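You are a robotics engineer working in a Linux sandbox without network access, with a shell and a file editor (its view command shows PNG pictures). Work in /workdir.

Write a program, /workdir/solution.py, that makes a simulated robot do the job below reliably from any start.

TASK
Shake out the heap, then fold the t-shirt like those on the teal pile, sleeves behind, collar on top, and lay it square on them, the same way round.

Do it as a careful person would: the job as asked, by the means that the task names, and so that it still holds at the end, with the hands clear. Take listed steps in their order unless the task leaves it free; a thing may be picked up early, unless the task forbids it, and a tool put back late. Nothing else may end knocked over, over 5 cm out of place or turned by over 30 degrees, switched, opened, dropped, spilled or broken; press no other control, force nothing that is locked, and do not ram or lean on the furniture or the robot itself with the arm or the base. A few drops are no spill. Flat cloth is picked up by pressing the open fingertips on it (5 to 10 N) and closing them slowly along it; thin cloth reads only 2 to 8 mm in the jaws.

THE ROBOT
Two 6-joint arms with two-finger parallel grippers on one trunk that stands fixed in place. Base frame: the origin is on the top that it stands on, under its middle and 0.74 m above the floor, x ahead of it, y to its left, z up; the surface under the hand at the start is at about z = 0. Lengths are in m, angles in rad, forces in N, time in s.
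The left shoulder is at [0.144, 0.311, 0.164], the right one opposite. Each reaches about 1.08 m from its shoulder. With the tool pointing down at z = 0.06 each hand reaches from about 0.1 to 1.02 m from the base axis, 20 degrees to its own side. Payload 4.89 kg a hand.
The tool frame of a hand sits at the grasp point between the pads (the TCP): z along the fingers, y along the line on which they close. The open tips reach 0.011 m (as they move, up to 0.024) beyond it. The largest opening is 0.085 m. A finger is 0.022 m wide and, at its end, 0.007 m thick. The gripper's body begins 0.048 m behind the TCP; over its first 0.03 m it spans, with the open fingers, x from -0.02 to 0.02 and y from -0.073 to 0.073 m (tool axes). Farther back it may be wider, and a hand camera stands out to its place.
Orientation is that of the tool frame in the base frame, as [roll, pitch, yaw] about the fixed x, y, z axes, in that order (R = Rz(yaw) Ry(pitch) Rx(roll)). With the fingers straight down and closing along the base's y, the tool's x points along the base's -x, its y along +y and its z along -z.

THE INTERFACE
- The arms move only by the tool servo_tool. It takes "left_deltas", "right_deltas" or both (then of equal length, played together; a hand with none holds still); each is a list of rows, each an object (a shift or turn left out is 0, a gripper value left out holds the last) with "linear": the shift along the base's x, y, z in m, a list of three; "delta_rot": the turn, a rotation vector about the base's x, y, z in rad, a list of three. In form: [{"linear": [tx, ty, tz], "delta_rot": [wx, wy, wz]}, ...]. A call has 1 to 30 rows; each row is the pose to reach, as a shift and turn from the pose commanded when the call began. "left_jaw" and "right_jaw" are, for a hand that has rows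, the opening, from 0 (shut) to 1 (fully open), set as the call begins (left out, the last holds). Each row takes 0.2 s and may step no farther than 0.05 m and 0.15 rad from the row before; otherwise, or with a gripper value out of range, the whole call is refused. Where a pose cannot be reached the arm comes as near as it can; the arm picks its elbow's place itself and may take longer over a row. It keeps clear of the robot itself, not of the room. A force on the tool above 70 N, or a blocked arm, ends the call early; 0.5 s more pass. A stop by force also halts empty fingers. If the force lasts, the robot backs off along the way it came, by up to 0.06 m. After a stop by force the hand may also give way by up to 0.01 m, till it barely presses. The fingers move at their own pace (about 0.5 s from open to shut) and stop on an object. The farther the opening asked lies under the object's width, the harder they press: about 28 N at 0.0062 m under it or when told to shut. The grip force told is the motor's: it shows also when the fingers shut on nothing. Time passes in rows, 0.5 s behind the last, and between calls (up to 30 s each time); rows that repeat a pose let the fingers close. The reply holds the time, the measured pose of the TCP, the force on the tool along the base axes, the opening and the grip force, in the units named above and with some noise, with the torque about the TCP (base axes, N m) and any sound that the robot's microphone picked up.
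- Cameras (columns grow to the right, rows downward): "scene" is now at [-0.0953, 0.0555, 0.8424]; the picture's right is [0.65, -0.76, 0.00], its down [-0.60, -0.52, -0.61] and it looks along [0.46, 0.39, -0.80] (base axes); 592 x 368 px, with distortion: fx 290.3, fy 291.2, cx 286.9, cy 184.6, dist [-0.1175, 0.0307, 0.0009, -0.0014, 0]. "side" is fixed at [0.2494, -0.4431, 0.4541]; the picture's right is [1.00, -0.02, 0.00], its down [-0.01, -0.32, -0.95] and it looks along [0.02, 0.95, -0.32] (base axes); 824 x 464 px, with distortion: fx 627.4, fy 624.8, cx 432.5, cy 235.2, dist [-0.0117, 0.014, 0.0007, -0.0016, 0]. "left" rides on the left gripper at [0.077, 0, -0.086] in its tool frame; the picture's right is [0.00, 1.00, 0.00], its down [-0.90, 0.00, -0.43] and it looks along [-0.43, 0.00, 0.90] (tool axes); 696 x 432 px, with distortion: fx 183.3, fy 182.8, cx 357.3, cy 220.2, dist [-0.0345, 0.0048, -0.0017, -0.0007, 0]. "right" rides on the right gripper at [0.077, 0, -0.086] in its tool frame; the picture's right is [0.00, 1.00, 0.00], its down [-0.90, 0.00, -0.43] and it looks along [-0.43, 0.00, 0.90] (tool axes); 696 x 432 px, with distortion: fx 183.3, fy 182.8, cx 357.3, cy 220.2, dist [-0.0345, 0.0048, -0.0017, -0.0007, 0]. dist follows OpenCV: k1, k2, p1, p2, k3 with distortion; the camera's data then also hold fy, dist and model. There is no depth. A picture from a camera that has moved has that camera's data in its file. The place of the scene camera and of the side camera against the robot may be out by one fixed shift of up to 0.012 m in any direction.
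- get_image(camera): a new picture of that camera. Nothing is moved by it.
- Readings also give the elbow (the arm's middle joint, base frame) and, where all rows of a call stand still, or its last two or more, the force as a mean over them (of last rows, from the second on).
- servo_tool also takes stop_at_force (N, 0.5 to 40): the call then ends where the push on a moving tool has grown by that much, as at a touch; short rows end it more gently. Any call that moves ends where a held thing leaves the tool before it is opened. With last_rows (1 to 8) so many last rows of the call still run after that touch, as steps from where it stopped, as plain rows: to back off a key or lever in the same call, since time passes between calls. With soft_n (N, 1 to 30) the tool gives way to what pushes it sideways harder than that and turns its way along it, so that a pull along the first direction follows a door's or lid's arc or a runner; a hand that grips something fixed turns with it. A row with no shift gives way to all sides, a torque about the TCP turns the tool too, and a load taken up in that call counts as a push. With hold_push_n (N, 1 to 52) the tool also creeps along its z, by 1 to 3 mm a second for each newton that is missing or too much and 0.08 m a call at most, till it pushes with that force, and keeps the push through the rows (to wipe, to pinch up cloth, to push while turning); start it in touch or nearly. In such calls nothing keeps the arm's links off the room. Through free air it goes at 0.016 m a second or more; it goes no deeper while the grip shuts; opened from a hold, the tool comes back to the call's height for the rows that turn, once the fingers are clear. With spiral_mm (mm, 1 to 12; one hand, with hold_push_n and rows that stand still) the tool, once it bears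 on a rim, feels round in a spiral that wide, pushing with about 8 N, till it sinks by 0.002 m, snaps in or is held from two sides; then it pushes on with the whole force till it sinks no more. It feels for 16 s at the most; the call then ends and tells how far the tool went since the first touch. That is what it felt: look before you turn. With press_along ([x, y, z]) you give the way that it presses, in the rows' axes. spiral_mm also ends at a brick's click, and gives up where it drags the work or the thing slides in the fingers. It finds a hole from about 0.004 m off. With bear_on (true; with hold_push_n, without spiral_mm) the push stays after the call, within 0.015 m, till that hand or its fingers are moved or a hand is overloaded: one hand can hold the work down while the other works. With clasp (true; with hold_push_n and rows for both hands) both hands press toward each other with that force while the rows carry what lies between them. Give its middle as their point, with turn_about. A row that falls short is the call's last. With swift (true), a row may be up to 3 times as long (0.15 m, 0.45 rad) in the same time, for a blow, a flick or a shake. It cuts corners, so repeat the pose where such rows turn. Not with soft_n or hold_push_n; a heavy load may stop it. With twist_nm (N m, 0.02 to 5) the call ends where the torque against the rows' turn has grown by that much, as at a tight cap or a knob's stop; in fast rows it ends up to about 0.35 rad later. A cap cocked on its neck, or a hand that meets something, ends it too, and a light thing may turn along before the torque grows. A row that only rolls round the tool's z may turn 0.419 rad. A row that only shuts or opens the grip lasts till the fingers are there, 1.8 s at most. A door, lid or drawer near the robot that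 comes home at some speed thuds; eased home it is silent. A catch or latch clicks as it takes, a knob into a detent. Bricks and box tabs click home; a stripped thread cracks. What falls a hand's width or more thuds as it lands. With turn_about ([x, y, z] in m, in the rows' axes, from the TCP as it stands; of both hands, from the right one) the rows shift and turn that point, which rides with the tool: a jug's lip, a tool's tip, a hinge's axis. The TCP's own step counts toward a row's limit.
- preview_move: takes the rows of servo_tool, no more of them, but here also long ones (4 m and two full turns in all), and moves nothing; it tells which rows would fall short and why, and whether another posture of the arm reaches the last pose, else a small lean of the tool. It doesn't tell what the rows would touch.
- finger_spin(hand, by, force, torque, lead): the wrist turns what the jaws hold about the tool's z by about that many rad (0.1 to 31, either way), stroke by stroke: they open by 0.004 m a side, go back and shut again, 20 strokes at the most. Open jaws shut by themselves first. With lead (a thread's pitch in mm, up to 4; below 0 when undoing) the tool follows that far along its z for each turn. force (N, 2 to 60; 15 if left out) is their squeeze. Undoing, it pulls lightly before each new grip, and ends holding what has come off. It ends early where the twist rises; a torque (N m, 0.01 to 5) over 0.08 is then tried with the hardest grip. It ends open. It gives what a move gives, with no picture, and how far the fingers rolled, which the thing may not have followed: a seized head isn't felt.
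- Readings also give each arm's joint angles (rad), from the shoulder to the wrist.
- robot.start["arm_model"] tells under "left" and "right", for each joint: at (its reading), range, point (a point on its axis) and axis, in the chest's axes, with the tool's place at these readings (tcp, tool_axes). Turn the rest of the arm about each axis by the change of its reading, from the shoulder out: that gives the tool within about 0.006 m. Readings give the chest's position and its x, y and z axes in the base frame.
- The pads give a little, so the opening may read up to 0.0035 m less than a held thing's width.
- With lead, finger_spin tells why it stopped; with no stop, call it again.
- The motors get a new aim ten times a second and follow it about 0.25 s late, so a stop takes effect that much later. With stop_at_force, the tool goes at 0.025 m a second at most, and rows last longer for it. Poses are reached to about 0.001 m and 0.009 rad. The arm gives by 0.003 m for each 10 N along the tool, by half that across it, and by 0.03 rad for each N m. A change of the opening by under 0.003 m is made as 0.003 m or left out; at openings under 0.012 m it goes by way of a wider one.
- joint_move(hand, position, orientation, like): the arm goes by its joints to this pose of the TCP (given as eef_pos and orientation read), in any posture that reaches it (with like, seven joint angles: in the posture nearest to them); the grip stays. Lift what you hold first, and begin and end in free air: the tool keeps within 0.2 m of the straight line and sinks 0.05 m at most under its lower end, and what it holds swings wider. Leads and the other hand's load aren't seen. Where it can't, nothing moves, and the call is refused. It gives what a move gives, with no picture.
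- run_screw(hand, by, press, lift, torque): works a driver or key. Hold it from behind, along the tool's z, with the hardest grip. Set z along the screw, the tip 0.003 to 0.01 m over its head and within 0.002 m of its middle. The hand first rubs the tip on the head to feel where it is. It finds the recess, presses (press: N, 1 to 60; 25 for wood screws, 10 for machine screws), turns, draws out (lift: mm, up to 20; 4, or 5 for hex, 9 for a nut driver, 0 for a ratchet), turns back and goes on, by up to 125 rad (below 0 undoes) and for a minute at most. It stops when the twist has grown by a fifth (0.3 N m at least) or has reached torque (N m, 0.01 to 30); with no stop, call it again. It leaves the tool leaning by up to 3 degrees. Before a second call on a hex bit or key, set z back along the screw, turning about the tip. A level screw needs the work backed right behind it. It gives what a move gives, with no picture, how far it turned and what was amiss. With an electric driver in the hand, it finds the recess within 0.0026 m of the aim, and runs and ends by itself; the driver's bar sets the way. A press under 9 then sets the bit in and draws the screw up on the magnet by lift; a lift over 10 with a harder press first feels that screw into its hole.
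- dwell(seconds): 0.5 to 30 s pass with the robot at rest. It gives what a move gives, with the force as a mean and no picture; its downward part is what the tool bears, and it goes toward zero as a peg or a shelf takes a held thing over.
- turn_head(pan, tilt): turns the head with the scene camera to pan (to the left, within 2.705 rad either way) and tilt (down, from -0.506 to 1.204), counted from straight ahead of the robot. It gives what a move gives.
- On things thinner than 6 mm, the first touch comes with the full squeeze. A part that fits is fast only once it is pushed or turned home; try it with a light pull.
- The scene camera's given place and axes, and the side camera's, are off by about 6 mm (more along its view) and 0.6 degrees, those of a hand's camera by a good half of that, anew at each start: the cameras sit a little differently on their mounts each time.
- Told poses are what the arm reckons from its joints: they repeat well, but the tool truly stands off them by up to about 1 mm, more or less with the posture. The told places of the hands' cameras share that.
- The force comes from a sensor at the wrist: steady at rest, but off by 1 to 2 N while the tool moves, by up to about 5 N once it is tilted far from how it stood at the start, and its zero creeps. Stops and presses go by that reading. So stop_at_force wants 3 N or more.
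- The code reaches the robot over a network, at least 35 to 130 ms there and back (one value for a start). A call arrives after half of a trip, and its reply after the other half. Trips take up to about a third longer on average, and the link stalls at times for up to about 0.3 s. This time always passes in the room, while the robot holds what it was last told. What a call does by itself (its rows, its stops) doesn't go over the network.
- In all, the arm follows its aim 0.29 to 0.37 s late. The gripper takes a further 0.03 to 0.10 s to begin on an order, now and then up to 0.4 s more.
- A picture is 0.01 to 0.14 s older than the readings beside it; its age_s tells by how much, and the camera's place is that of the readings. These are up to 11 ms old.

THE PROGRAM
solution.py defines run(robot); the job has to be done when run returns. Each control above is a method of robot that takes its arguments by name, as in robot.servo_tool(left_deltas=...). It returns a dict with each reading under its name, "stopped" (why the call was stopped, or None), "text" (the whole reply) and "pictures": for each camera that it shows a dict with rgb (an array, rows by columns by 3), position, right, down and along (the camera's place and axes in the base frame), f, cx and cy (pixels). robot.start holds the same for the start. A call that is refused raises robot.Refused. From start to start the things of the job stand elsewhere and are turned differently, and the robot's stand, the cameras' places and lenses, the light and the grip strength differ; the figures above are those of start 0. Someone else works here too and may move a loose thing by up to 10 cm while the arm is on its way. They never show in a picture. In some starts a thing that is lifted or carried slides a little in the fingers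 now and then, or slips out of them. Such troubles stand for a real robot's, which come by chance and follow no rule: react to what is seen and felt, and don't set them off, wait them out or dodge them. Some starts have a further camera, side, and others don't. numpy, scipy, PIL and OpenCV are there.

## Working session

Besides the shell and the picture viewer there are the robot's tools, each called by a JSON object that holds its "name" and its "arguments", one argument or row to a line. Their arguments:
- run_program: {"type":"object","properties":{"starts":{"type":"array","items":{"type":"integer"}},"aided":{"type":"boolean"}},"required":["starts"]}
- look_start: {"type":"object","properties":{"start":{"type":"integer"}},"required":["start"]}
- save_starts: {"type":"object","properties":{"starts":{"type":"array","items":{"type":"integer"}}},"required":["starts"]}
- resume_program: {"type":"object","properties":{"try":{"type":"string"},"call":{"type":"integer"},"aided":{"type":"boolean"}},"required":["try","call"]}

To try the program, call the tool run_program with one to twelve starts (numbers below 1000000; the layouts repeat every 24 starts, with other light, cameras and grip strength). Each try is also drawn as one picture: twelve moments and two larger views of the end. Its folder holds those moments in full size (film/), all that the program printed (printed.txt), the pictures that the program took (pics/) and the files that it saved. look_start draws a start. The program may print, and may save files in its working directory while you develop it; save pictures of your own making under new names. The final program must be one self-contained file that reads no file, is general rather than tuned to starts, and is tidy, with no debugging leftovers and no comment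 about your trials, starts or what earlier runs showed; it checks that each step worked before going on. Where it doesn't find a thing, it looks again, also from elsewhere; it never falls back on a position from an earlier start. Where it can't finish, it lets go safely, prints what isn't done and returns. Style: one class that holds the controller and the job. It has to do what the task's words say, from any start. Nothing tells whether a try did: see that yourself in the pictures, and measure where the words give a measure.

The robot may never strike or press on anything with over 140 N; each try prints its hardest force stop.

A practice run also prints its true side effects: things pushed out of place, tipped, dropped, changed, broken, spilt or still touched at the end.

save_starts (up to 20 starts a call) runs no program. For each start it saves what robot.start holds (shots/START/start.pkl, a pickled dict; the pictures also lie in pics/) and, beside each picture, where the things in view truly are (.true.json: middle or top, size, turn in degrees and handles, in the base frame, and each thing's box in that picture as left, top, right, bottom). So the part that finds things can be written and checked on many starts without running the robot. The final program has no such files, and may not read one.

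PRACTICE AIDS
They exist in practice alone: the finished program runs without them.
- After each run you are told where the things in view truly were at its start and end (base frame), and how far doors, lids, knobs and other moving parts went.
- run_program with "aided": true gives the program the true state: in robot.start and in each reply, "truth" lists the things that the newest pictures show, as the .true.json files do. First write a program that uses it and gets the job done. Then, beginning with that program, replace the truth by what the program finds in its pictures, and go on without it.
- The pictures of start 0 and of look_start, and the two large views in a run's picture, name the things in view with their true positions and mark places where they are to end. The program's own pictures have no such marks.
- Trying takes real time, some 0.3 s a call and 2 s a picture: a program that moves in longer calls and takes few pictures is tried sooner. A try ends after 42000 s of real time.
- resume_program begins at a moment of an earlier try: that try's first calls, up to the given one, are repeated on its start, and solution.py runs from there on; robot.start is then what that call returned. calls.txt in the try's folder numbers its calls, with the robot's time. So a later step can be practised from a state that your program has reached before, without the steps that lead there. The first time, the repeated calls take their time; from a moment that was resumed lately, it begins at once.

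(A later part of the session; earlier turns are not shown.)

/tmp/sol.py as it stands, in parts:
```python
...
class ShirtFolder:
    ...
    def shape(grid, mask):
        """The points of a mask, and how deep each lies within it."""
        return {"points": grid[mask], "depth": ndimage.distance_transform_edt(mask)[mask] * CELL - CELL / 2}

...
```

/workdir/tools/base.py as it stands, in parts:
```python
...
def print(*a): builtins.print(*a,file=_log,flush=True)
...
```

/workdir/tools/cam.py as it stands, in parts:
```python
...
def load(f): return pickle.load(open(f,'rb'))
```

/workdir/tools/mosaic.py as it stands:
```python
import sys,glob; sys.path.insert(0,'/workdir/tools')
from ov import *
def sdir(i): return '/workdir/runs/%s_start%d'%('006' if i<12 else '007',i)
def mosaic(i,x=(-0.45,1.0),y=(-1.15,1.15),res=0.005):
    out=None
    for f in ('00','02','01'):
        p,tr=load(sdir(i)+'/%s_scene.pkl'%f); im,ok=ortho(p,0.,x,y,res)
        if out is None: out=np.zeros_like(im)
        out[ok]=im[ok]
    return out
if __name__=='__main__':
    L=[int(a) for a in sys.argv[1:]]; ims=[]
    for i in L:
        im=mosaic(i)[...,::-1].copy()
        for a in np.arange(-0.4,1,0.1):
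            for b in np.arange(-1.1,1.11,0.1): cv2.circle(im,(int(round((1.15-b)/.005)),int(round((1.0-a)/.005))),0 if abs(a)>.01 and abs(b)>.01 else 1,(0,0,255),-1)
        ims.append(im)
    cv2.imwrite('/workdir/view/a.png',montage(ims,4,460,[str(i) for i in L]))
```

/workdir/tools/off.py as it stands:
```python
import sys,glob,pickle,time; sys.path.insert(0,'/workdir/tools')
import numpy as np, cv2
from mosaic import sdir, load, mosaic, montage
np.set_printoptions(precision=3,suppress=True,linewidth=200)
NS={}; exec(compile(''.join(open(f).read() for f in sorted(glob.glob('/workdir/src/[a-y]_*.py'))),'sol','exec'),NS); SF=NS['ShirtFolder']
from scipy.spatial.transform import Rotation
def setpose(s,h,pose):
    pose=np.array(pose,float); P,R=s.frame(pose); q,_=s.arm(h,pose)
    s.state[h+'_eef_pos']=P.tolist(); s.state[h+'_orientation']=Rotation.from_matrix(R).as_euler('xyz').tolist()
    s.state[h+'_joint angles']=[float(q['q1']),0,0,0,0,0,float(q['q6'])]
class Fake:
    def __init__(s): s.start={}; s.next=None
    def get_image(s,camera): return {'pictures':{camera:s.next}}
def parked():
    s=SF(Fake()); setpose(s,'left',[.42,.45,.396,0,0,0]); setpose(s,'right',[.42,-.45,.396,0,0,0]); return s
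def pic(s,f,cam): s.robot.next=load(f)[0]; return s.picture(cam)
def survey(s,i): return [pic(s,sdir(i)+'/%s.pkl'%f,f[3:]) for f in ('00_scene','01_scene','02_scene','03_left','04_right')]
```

View /workdir/view/b.png

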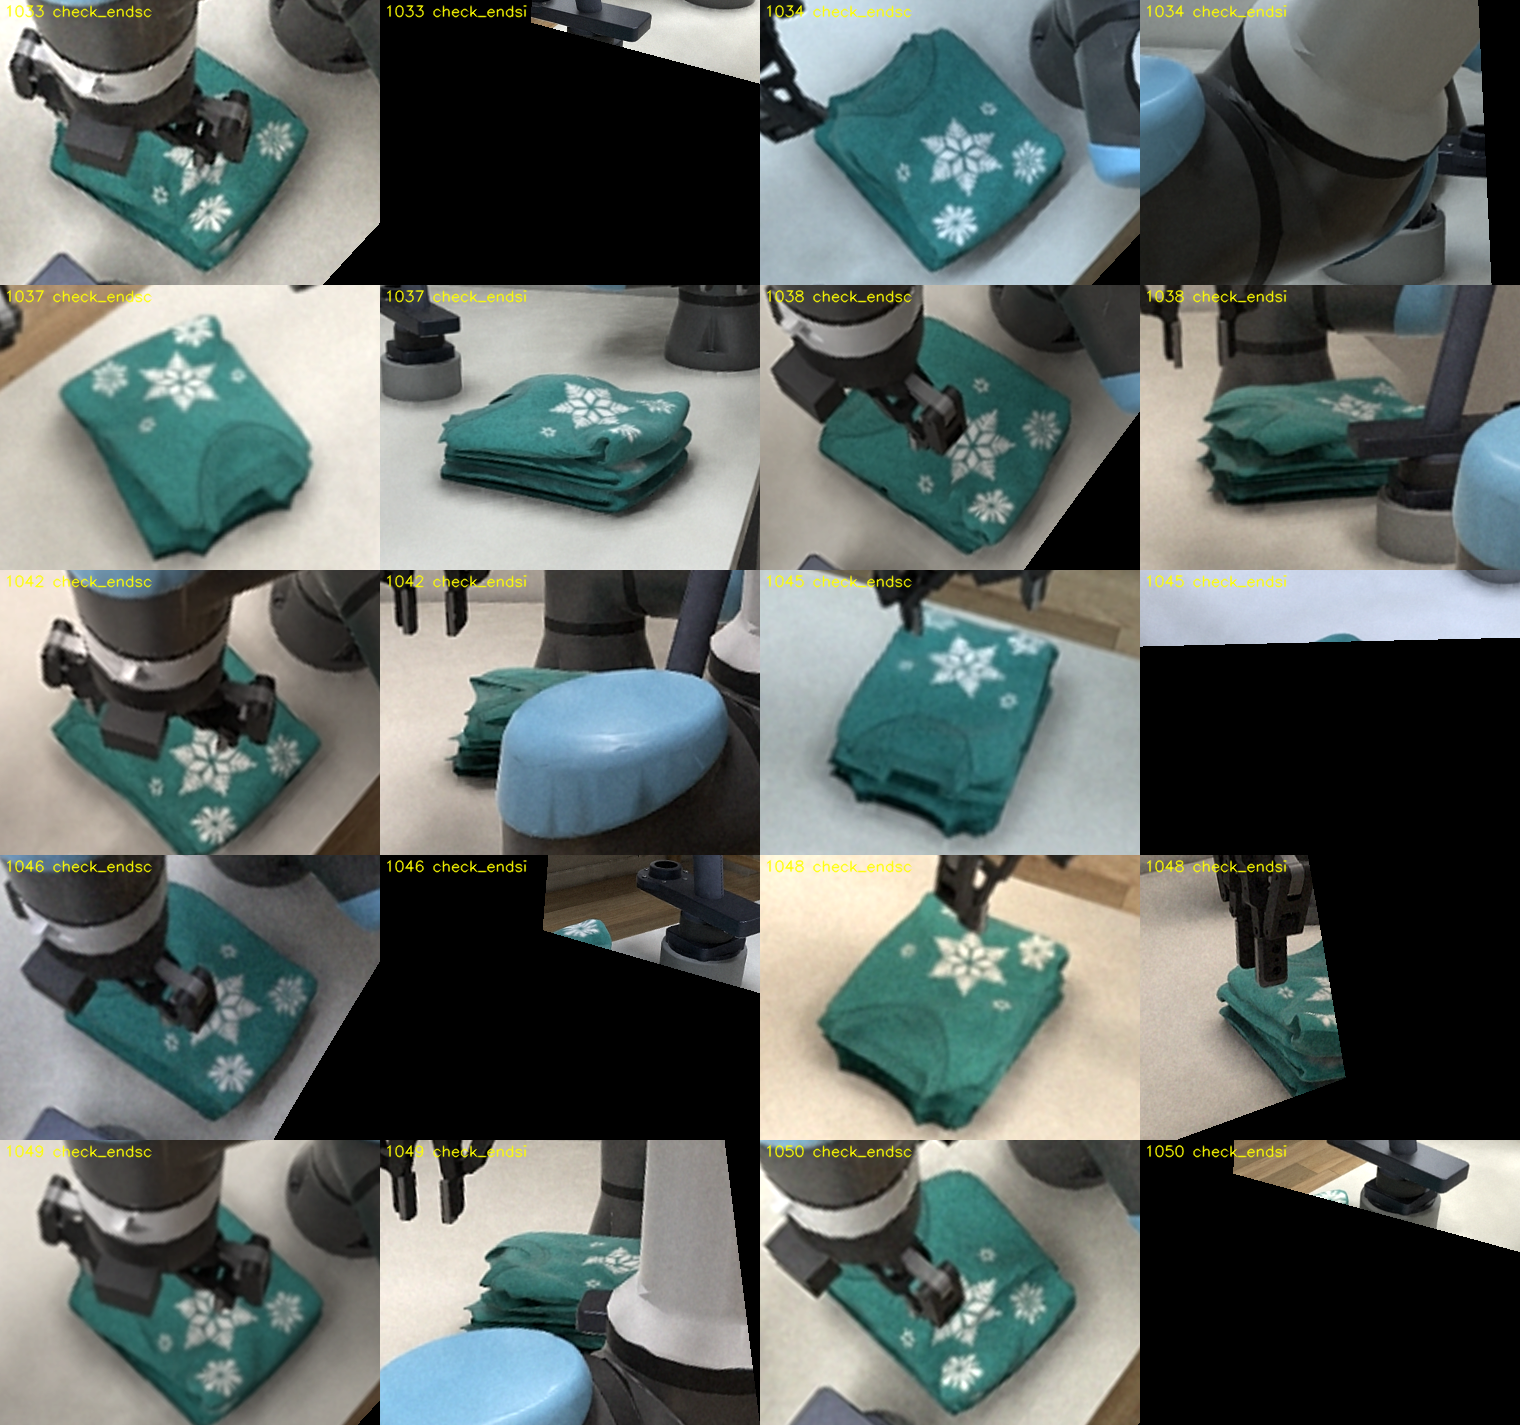

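View /workdir/view/a.png

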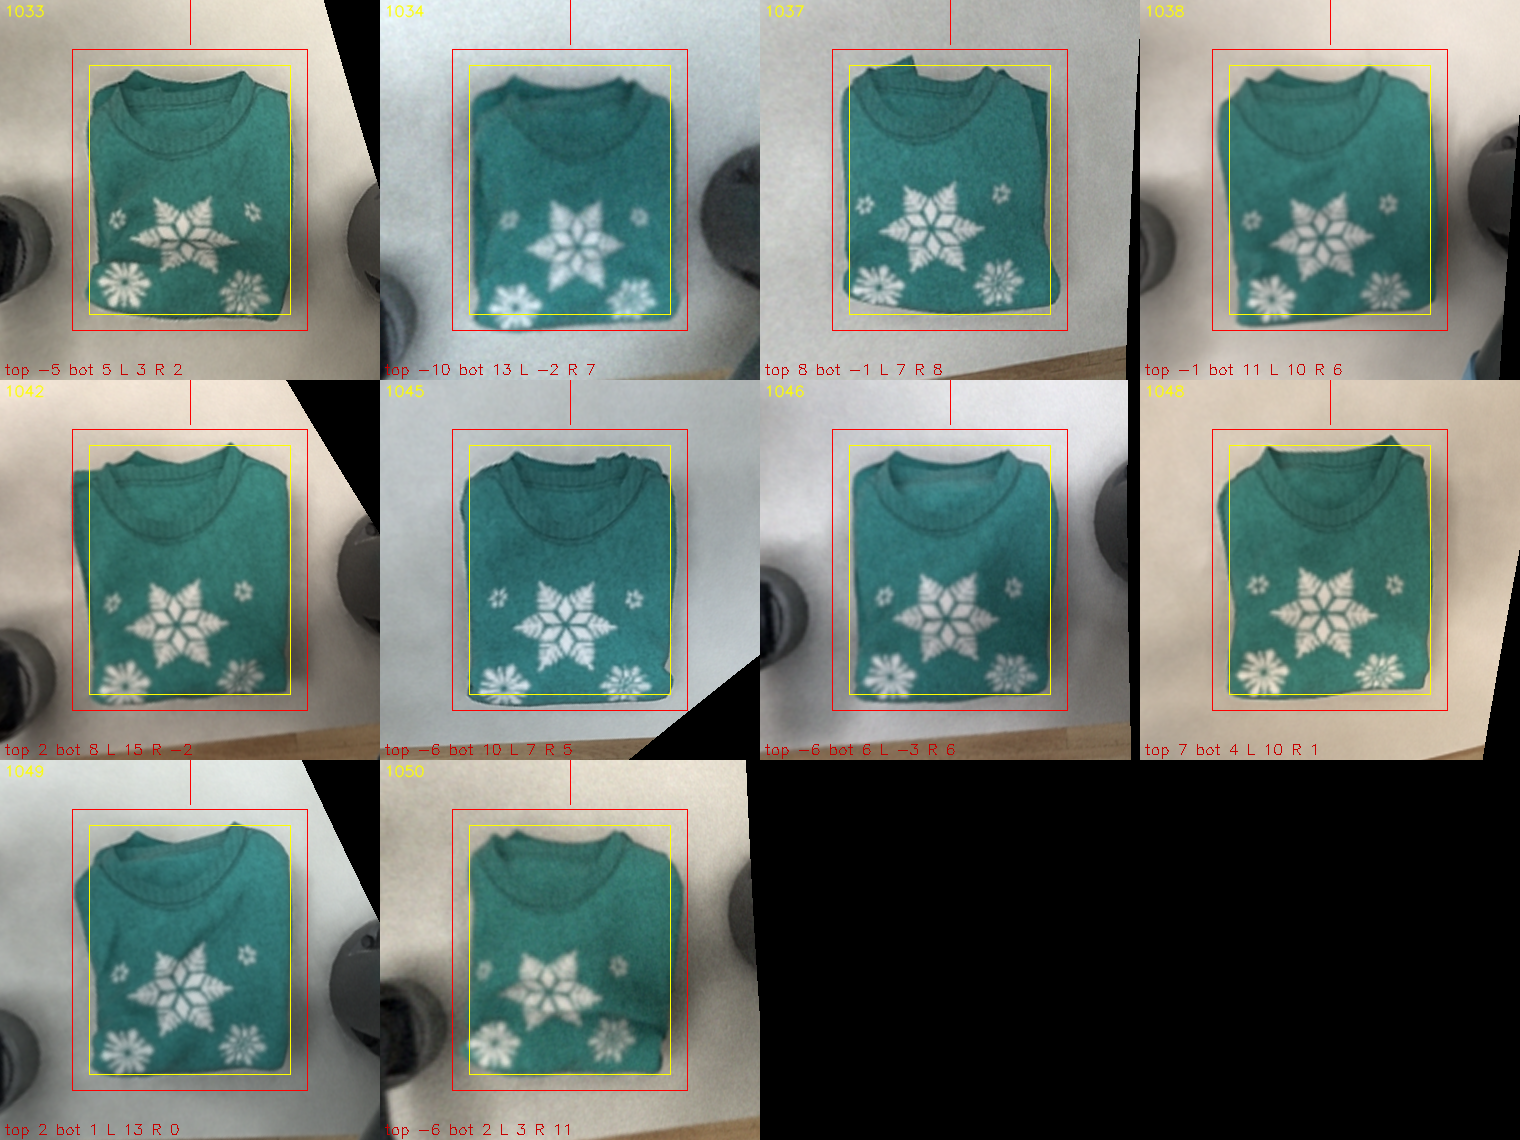

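```bash
cd /workdir && cat tools/v.py | head -40; R=0.3 tools/py tools/v.py 027 1033,1037,1050,1046 380 4 'spread_out_look#-1' fold_side_look halve_look 'stack_look#-1'; cp view/a.png view/b.png;  for n in 1033 1034 1037 1038 1042 1045 1046 1048 1049 1050; do echo $n; grep -A2 'PLAN stack' runs/027_start$n/log.txt; grep 'PINCH stack' runs/027_start$n/log.txt; done
```

```text
"""v.py run starts width cols spec... ; spec = glob prefix (after NN_), optional #k for kth match; look pictures drawn as plan views (prefix r: raw)"""
from off import *
import os
s=parked()
def view(f,W,mode):
    p=load(f)[0]
    if mode=='r' or 'screens' not in p or 'scene' in f:
        im=p['rgb'][...,::-1]
        if mode=='c':
            h,w=im.shape[:2]; im=im[int(h*.25):int(h*.9),int(w*.25):int(w*.75)]
        return np.clip(im*1.3,0,255).astype('u1')
    eye=p['position']; c=eye[:2]+p['along'][:2]*0
    g,col,seen=s.plan_view(p,c,0.6,0.004,0.01); t=s.teal(col,seen); b=s.blobs(g,t,0.005)
    if b: c=min((g[x].mean(0) for x in b[:2]),key=lambda q:np.linalg.norm(q-c))
    R=float(os.environ.get('R',0.32)); g,col,seen=s.plan_view(p,c,R,float(os.environ.get('Z',0.004)),2*R/W)
    im=np.ascontiguousarray(np.clip(col*float(os.environ.get('G',1.5)),0,255).astype('u1')[::-1,::-1,::-1])
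    px=lambda q:(int((c[1]+R-q[1])*W/2/R),int((c[0]+R-q[0])*W/2/R))
    for x in np.arange(-.3,1,.1):
        for y in np.arange(-.9,1,.1): cv2.circle(im,px((x,y)),1,(0,0,255),-1)
    cv2.putText(im,'c %.2f %.2f'%tuple(c),(2,W-4),0,0.4,(0,255,255))
    for k,q in p.get('marks',[]): cv2.drawMarker(im,px(q),(0,255,255) if k else (255,0,255),0,8)
    return im
run,starts,W,C=sys.argv[1],sys.argv[2],int(sys.argv[3]),int(sys.argv[4]); ims=[];lab=[]
ds=sorted(glob.glob('/workdir/runs/'+run+'*'),key=lambda d:int(d.split('start')[1]))
if starts!='all': ds=[d for n in starts.split(',') for d in ds if d.split('start')[1]==n]
for d in ds:
    for sp in sys.argv[5:]:
        mode,sp=sp.split(':') if ':' in sp else ('t',sp); sp,k=sp.split('#') if '#' in sp else (sp,'0')
        fs=sorted(glob.glob(d+'/[0-9][0-9]_'+sp+'*.pkl'))
        for f in (fs if k=='*' else fs[int(k):][:1] or [None]):
            if f is None and os.environ.get('SKIP'): continue
            ims.append(view(f,W,mode) if f else np.zeros((10,W,3),'u1')); lab.append(d.split('start')[1]+' '+(os.path.basename(f)[:-4] if f else ''))
cv2.imwrite('/workdir/view/'+os.environ.get('O','a')+'.png',montage(ims,C,W,lab))
1033
PLAN stack cost 4.9 apart 0.022
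PLAN   left slack 0.002 [ 0.307  0.117  0.003 -0.31  -0.192  0.219] [ 0.017 -0.129  0.07  -1.515  0.631  0.489] spin -69 leans 0.29 0.80
PLAN   right slack 0.006 [0.421 0.08  0.003 2.832 0.284 0.067] [ 0.024 -0.249  0.07   1.626 -0.147  0.305] spin -69 leans 0.29 0.34
PINCH stack [0.0087, 0.0081]
1034
PLAN stack cost 17.8 apart 0.007
PLAN   left slack -0.009 [ 0.46   0.012  0.003 -2.574  0.291  0.008] [ 0.056 -0.145  0.069 -1.649  0.15   0.668] spin 53 leans 0.29 0.68
PLAN   right slack -0.003 [ 0.36  -0.051  0.003  0.567 -0.13  -0.261] [ 0.047 -0.264  0.069  1.493  0.63   0.469] spin 53 leans 0.29 0.79
PINCH stack [0.0096, 0.0081]
1037
PLAN stack cost 3.4 apart 0.014
PLAN   left slack 0.059 [ 0.409 -0.324  0.003  0.068 -0.239 -0.167] [ 0.343  0.116  0.069 -0.96  -0.264  0.055] spin -59 leans 0.29 0.27
PLAN   right slack 0.032 [ 0.539 -0.315  0.005  0.068  0.384 -0.124] [ 0.417  0.009  0.069 -0.96   0.174 -0.383] spin -59 leans 0.40 0.42
PINCH stack [0.0076, 0.008]
1038
PLAN stack cost 5.1 apart 0.003
PLAN   left slack 0.014 [ 0.399  0.1    0.003 -2.732  0.289 -0.038] [ 0.005 -0.143  0.071 -1.632  0.447  0.288] spin 63 leans 0.29 0.53
PLAN   right slack 0.017 [ 0.284  0.05   0.002  0.409 -0.055 -0.187] [-0.003 -0.269  0.071  1.51  -0.331  0.472] spin 63 leans 0.20 0.58
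PINCH stack [0.0084, 0.008]
1042
PLAN stack cost 3.9 apart 0.006
PLAN   left slack 0.039 [ 0.448  0.057  0.003 -2.697  0.29  -0.028] [ 0.037 -0.131  0.071 -1.733  0.445  0.273] spin 55 leans 0.29 0.52
PLAN   right slack 0.003 [ 0.338  0.005  0.003  0.444 -0.161 -0.243] [ 0.017 -0.25   0.071  1.409 -0.149  0.273] spin 55 leans 0.29 0.31
PINCH stack [0.008, 0.0077]
1045
PLAN stack cost 2.5 apart 0.013
PLAN   left slack 0.035 [ 0.346 -0.063  0.005 -2.01   0.024  0.403] [ 0.481  0.248  0.072 -1.61  -0.15   0.206] spin 23 leans 0.40 0.25
PLAN   right slack 0.025 [ 0.293 -0.175  0.001  1.132 -0.136  0.064] [ 0.476  0.125  0.072  1.531 -0.15  -0.194] spin 23 leans 0.15 0.25
PINCH stack [0.0088, 0.0084]
1046
PLAN stack cost 4.8 apart 0.016
PLAN   left slack 0.026 [ 0.29   0.122  0.002 -0.488 -0.04   0.191] [-0.023 -0.133  0.071 -1.729  0.568 -0.024] spin -71 leans 0.20 0.57
PLAN   right slack 0.007 [ 0.394  0.067  0.005  2.654  0.402 -0.043] [-0.041 -0.249  0.071  1.413 -0.272 -0.024] spin -71 leans 0.40 0.27
PINCH stack [0.0073, 0.0076]
1048
PLAN stack cost 2.9 apart 0.011
PLAN   left slack 0.033 [ 0.355 -0.094  0.006 -2.143  0.145  0.502] [ 0.452  0.224  0.071 -1.838 -0.003  0.181] spin 17 leans 0.52 0.18
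PLAN   right slack 0.018 [ 0.291 -0.193  0.001  0.999 -0.126  0.081] [ 0.421  0.11   0.071  1.304 -0.286 -0.102] spin 17 leans 0.15 0.30
PINCH stack [0.008, 0.0085]
1049
PLAN stack cost 4.8 apart 0.004
PLAN   left slack 0.046 [ 0.408  0.056  0.003 -2.484  0.29   0.034] [ 0.049 -0.141  0.071 -1.67   0.446  0.282] spin 47 leans 0.29 0.53
PLAN   right slack 0.011 [ 0.311 -0.019  0.003  0.657 -0.106 -0.271] [ 0.037 -0.264  0.071  1.471 -0.332  0.466] spin 47 leans 0.29 0.57
PINCH stack [0.0094, 0.0076]
1050
PLAN stack cost 3.4 apart 0.008
PLAN   left slack 0.014 [ 0.411  0.036  0.003 -2.84   0.283 -0.069] [ 0.004 -0.114  0.071 -1.755  0.444  0.27 ] spin 62 leans 0.29 0.52
PLAN   right slack 0.016 [ 0.294 -0.001  0.003  0.301 -0.194 -0.217] [-0.018 -0.234  0.071  1.387 -0.15   0.27 ] spin 62 leans 0.29 0.31
PINCH stack [0.0104, 0.0077]
```

View /workdir/view/b.png

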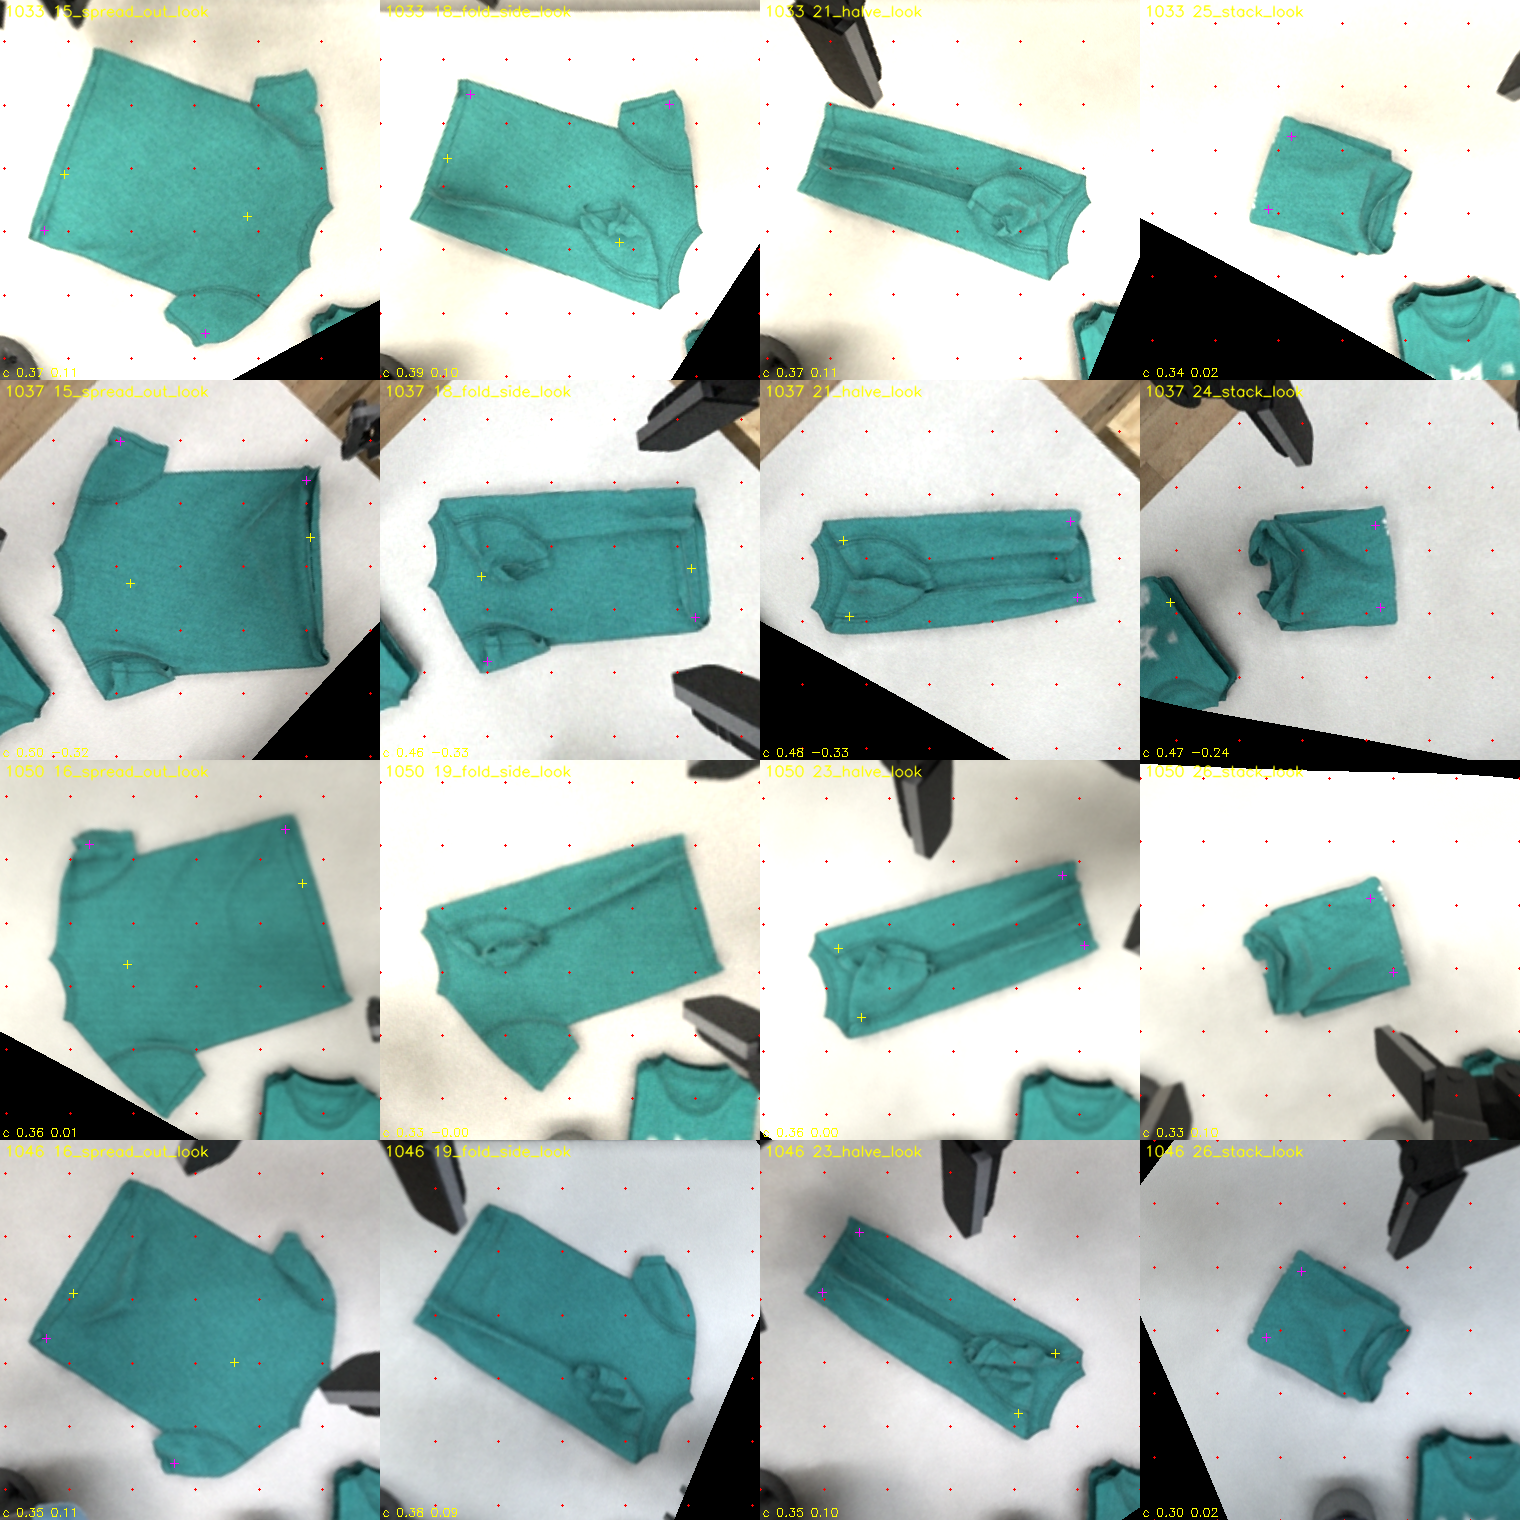

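```bash
cd /workdir && ls runs/027_start1037 | grep -v pkl; ls runs/027_start1037/film; python3 - <<'EOF'
import cv2, numpy as np
ims=[]
for n in (1033,1037,1046,1050):
    im=cv2.imread(f'/workdir/runs/027_start{n}/film.png'); print(im.shape); h=im.shape[0]; ims.append(im[int(h*0.55):])
cv2.imwrite('/workdir/view/a.png',np.vstack(ims))
EOF
```

```text
calls.txt
film
film.png
log.txt
pics
printed.txt
solution.py
00_0s.png
01_7s.png
02_55s.png
03_82s.png
04_99s.png
05_121s.png
06_139s.png
07_159s.png
08_170s.png
09_205s.png
10_220s.png
11_227s.png
(1000, 1280, 3)
(1000, 1280, 3)
(1000, 1280, 3)
(1000, 1280, 3)
```

View /workdir/view/a.png

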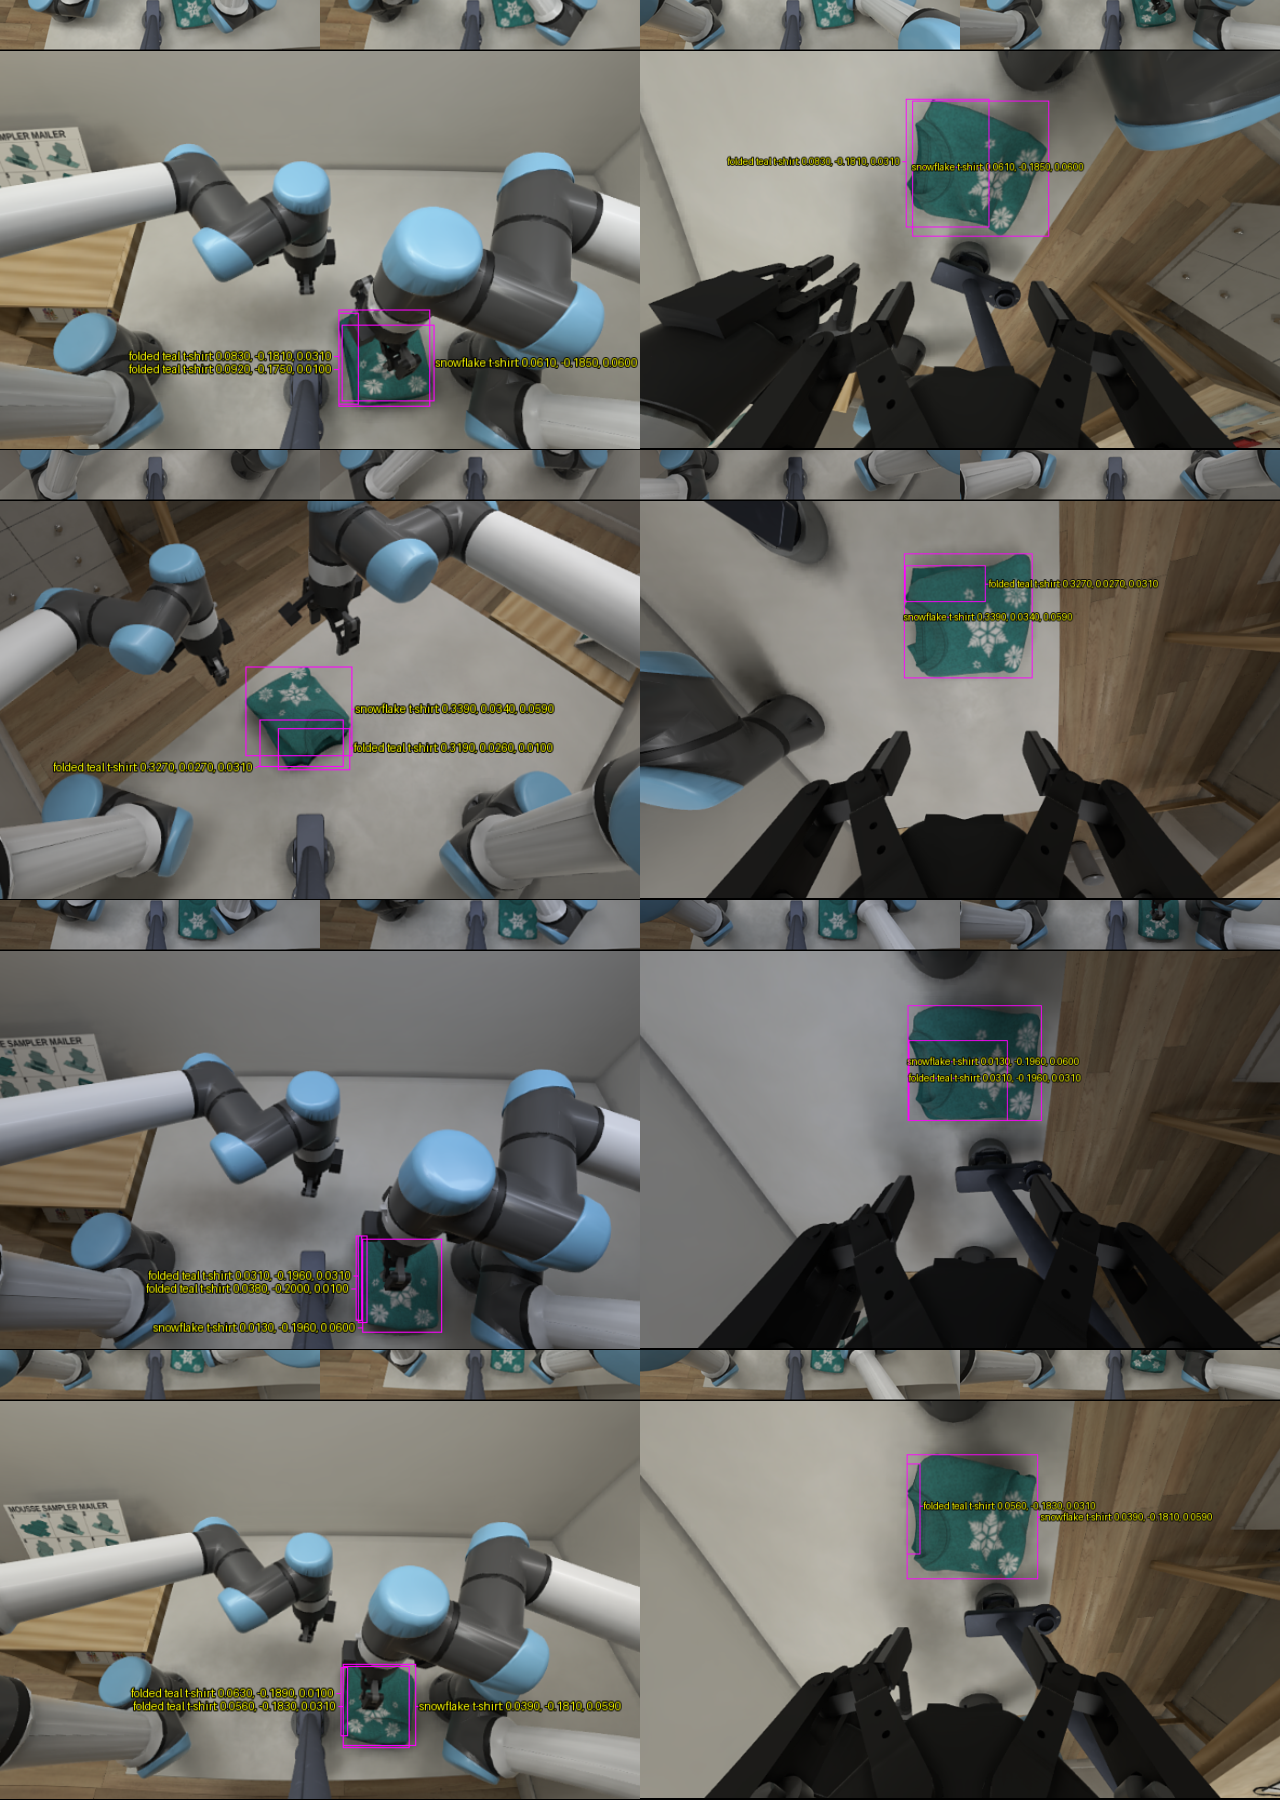

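```bash
cd /workdir && cat tools/fin.py; cat tools/sides.py; cat tools/off.py; for n in 1033 1034 1037 1038 1042 1045 1046 1048 1049 1050; do echo $n; grep -E 'BOX (halve|stack)|SIZE (stack)|CHECK|DONE survey' runs/027_start$n/log.txt; done
```

```text
"""fin.py run [starts]: last check picture in the pile's frame, collar up, with the pile's outline and 1.5 cm beyond"""
from off import *
import os
from scipy import ndimage
s=parked(); ims=[];lab=[]; W=int(os.environ.get('W',400)); R=0.17
ds=sorted(glob.glob('/workdir/runs/'+sys.argv[1]+'*'),key=lambda d:int(d.split('start')[1]))
if len(sys.argv)>2: ds=[d for d in ds if d.split('start')[1] in sys.argv[2].split(',')]
for d in ds:
    fs=sorted(glob.glob(d+'/[0-9][0-9]_check_look.pkl'))
    for f in (fs if os.environ.get('ALL') else fs[-1:]):
        p=load(f)[0]; P=p['pile']; ax=s.axes(P['heading']); t=np.linspace(R,-R,W)
        loc=np.stack(np.meshgrid(t,t,indexing='ij'),-1); pts=np.concatenate([P['centre']+loc@ax,np.full((W,W,1),P['top']+0.008)],-1)
        u,v,ins=s.project(p,pts); col=cv2.remap(p['rgb'].astype('f4'),u.astype('f4'),v.astype('f4'),cv2.INTER_CUBIC)
        m=s.teal(col,ins); lb,n=ndimage.label(m); m=ndimage.binary_fill_holes(lb==np.bincount(lb[lb>0]).argmax()); q=loc[m]
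        im=np.ascontiguousarray(np.clip(col*110/np.median(col[m][:,1]),0,255).astype('u1')[...,::-1])
        px=lambda a,b:(int((R-b)*W/2/R),int((R-a)*W/2/R))
        h=np.array([0.222,0.18])/2
        for e,c in ((0,(0,255,255)),(0.015,(0,0,255))): cv2.rectangle(im,px(*(h+e)),px(*-(h+e)),c,1)
        cv2.line(im,px(R,0),px(R-0.04,0),(0,0,255))
        over=1000*np.r_[q[:,0].max()-h[0],-q[:,0].min()-h[0],q[:,1].max()-h[1],-q[:,1].min()-h[1]]
        txt='top %.0f bot %.0f L %.0f R %.0f'%tuple(over); print(d.split('start')[1],txt,'cam h %.2f off %.2f'%(p['position'][2],np.linalg.norm(p['position'][:2]-P['centre'])))
        cv2.putText(im,txt,(4,W-6),0,0.5,(0,0,200)); ims.append(im); lab.append(d.split('start')[1])
cv2.imwrite('/workdir/view/a.png',montage(ims,int(os.environ.get('C',4)),W,lab))
"""sides.py run: outlines flat / after fold 1 / after fold 2 in the flat shirt's frame, collar up"""
from off import *
import re,os
s=parked(); ims=[];lab=[]; K=900
for d in sorted(glob.glob('/workdir/runs/'+sys.argv[1]+'*'),key=lambda d:int(d.split('start')[1])):
    t=open(d+'/log.txt').read(); m=re.findall(r'FLAT \(array\(\[ *(\S+) *, *(\S+) *\]\), np.float64\((\S+)\), np.float64\((\S+)\)\)',t)
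    if not m: continue
    x,y,h,Ln=map(float,m[-1]); ax=s.axes(h); neck=np.array([x,y])-Ln/2*s.unit(h); s.table=[(np.array([1.,0]),9,False)]
    g=lambda n:sorted(glob.glob(d+'/[0-9][0-9]_'+n+'.pkl'))
    fs=[f[-1] for f in (g('spread_out_look'),g("fold_side*_look"),g('halve_look') or g('stack_look'),g('halve_look') and g('stack_look')) if f]
    im=np.zeros((520,520,3),'u1'); px=lambda P:np.round(np.c_[260+K*((P-neck)@ax.T)[:,1],40+K*((P-neck)@ax.T)[:,0]]).astype('i4')
    for v in (-.095,0,.095): cv2.line(im,(int(260+K*v),0),(int(260+K*v),520),(70,70,70))
    for v in (0,.235): cv2.line(im,(0,int(40+K*v)),(520,int(40+K*v)),(70,70,70))
    o=d.split('start')[1]
    for f,col in zip(fs,((255,255,255),(0,255,255),(0,0,255),(0,255,0))):
        p=load(f)[0]; s.pile=p['pile']; sh=s.outline([p],np.array([x,y]),0.006)
        if not sh: continue
        for q in px(sh['points'][sh['depth']<0.002]): cv2.circle(im,tuple(map(int,q)),1,col,-1)
        for k,q in p.get('marks',[]): cv2.drawMarker(im,tuple(map(int,px(q[None])[0])),col,1 if k else 0,12,2)
        loc=(sh['points']-neck)@ax.T
        if col==(0,0,255): o+=' '+' '.join('%4.0f/%4.0f'%tuple(1000*np.percentile(loc[abs(loc[:,0]-st)<0.004,1],(100,0))) for st in (.06,.12,.18,.24,.32,.37))
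    print(o); ims.append(im); lab.append(d.split('start')[1])
cv2.imwrite('/workdir/view/a.png',montage(ims,4 if len(ims)>9 else 3,480,lab))
import sys,glob,pickle,time; sys.path.insert(0,'/workdir/tools')
import numpy as np, cv2
from mosaic import sdir, load, mosaic, montage
np.set_printoptions(precision=3,suppress=True,linewidth=200)
NS={}; exec(compile(''.join(open(f).read() for f in sorted(glob.glob('/workdir/src/[a-y]_*.py'))),'sol','exec'),NS); SF=NS['ShirtFolder']
from scipy.spatial.transform import Rotation
def setpose(s,h,pose):
    pose=np.array(pose,float); P,R=s.frame(pose); q,_=s.arm(h,pose)
    s.state[h+'_eef_pos']=P.tolist(); s.state[h+'_orientation']=Rotation.from_matrix(R).as_euler('xyz').tolist()
    s.state[h+'_joint angles']=[float(q['q1']),0,0,0,0,0,float(q['q6'])]
class Fake:
    def __init__(s): s.start={}; s.next=None
    def get_image(s,camera): return {'pictures':{camera:s.next}}
def parked():
    s=SF(Fake()); setpose(s,'left',[.42,.45,.396,0,0,0]); setpose(s,'right',[.42,-.45,.396,0,0,0]); return s
def pic(s,f,cam): s.robot.next=load(f)[0]; return s.picture(cam)
def survey(s,i): return [pic(s,sdir(i)+'/%s.pkl'%f,f[3:]) for f in ('00_scene','01_scene','02_scene','03_left','04_right')]
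1033
DONE survey 26.7 [array([ 0.081, -0.181]), np.float64(0.13065523699191778), array([0.22 , 0.179]), np.float64(0.03564240886265637)]
BOX halve [0.368 0.116] 1.260 [0.442 0.164]
BOX stack [0.337 0.013] 1.261 [0.223 0.17 ]
SIZE stack [0.223 0.173]
CHECK 226.1 over 0.007 along [-0.009  0.003 -0.006 -0.01  -0.011] left [ 0.001  0.003 -0.     0.005  0.002] scores [0.597 0.898 0.939 0.878 0.947]
1034
DONE survey 37.7 [array([ 0.112, -0.211]), np.float64(-0.1029319476524477), array([0.219, 0.178]), np.float64(0.034507291797946954)]
BOX halve [ 0.418 -0.035] -1.025 [0.439 0.162]
BOX stack [0.364 0.053] -1.003 [0.218 0.169]
SIZE stack [0.218 0.173]
CHECK 238.0 over 0.015 along [-0.015 -0.015 -0.011 -0.017 -0.013] left [-0.008 -0.007 -0.007 -0.007 -0.005] scores [0.909 0.972 0.938 0.984 0.97 ]
1037
DONE survey 23.5 [array([0.33 , 0.028]), np.float64(-2.5309037647047665), array([0.22 , 0.179]), np.float64(0.034503076797609264)]
BOX halve [ 0.481 -0.334] -1.486 [0.44  0.171]
BOX stack [ 0.468 -0.233] -1.503 [0.221 0.18 ]
SIZE stack [0.221 0.183]
CHECK 227.0 over 0.009 along [ 0.001  0.001  0.004 -0.003  0.003] left [0.014 0.009 0.005 0.013 0.014] scores [0.925 0.95  0.931 0.915 0.927]
1038
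DONE survey 28.0 [array([ 0.061, -0.205]), np.float64(0.013911646295672925), array([0.217, 0.177]), np.float64(0.03732341040455328)]
BOX halve [0.344 0.058] -1.196 [0.439 0.164]
BOX stack [0.306 0.155] -1.162 [0.226 0.175]
SIZE stack [0.226 0.178]
CHECK 249.3 over 0.013 along [-0.009 -0.01  -0.004 -0.015 -0.005] left [ 0.006 -0.001 -0.     0.008  0.006] scores [0.787 0.954 0.958 0.919 0.967]
1042
DONE survey 28.1 [array([ 0.087, -0.197]), np.float64(-0.11175124072497376), array([0.219, 0.178]), np.float64(0.03731607259597981)]
BOX halve [0.399 0.011] -1.116 [0.442 0.164]
BOX stack [0.354 0.112] -1.127 [0.228 0.171]
SIZE stack [0.228 0.177]
CHECK 223.2 over 0.016 along [-0.014 -0.014 -0.008 -0.018 -0.011] left [0.01  0.004 0.003 0.01  0.01 ] scores [0.849 0.962 0.898 0.946 0.957]
1045
DONE survey 26.4 [array([0.417, 0.189]), np.float64(3.1021686369815007), array([0.222, 0.178]), np.float64(0.037747681321317894)]
BOX halve [ 0.305 -0.11 ] 2.702 [0.444 0.168]
BOX stack [ 0.398 -0.156] 2.702 [0.219 0.174]
SIZE stack [0.219 0.177]
CHECK 234.1 over 0.011 along [-0.014 -0.015 -0.013 -0.016 -0.015] left [ 0.001  0.002 -0.001  0.003  0.001] scores [0.886 0.961 0.972 0.977 0.978]
1046
DONE survey 29.1 [array([ 0.029, -0.196]), np.float64(-0.08288219261557868), array([0.221, 0.179]), np.float64(0.0373391499099561)]
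BOX halve [0.354 0.105] 1.018 [0.438 0.161]
BOX stack [0.301 0.018] 1.083 [0.219 0.168]
SIZE stack [0.219 0.17 ]
CHECK 233.0 over 0.007 along [-0.008 -0.007 -0.005 -0.01  -0.008] left [ 0.    -0.001 -0.004  0.002 -0.001] scores [0.795 0.977 0.968 0.9   0.931]
1048
DONE survey 23.0 [array([0.378, 0.181]), np.float64(2.8992997345962332), array([0.219, 0.177]), np.float64(0.0365792634612805)]
BOX halve [ 0.308 -0.135] 2.585 [0.439 0.16 ]
BOX stack [ 0.4   -0.193] 2.569 [0.223 0.168]
SIZE stack [0.223 0.175]
CHECK 226.6 over 0.012 along [-0.003 -0.004 -0.003 -0.004 -0.004] left [0.003 0.005 0.004 0.004 0.001] scores [0.897 0.97  0.945 0.986 0.975]
1049
DONE survey 26.0 [array([ 0.103, -0.204]), np.float64(-0.024552364435446703), array([0.218, 0.177]), np.float64(0.037245642698053555)]
BOX halve [0.368 0.003] -0.932 [0.436 0.164]
BOX stack [0.306 0.088] -0.913 [0.221 0.174]
SIZE stack [0.221 0.179]
CHECK 214.6 over 0.013 along [-0.001 -0.003  0.003 -0.007  0.004] left [0.005 0.001 0.001 0.004 0.007] scores [0.85  0.973 0.962 0.879 0.96 ]
1050
DONE survey 27.5 [array([ 0.053, -0.182]), np.float64(-0.13410716190845018), array([0.22 , 0.178]), np.float64(0.037061341733948656)]
BOX halve [ 0.361 -0.001] -1.258 [0.443 0.166]
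BOX stack [0.325 0.106] -1.270 [0.231 0.172]
SIZE stack [0.231 0.177]
CHECK 233.2 over 0.012 along [-0.004  0.002  0.003 -0.008 -0.006] left [0.016 0.013 0.011 0.016 0.014] scores [0.621 0.96  0.856 0.872 0.963]
```

```bash
cd /workdir && ls shots | head -5; f=$(ls shots/2000/pics/*.true.json | head -1); cat $f; echo; for f in shots/*/pics/*scene.true.json; do python3 - "$f" <<'EOF'
import sys,json
d=json.load(open(sys.argv[1]))
d=d if isinstance(d,list) else d.get('things',d)
print([t.get('size') for t in d if 'folded' in t.get('name','')])
EOF
done | sort | uniq -c | sort -rn | head
```

```text
0
1
10
1054
11
{"time_s": 0.0, "things": [{"name": "snowflake t-shirt", "centre": [0.211, 0.247, 0.032], "corners": [[0.099, 0.257, 0.004], [0.299, 0.154, 0.008], [0.32, 0.242, 0.002], [0.109, 0.313, 0.003]], "top_z": 0.111, "own_corners": [[0.139, 0.214, 0.001], [0.204, 0.248, 0.001], [0.293, 0.173, 0.001], [0.132, 0.298, 0.001]], "lies_open": 0.21, "neck": [0.298, 0.256, 0.005], "box": [262, 43, 353, 169]}]}
     47 [[0.189, 0.229, 0.021], [0.189, 0.229, 0.021]]
     44 []
```

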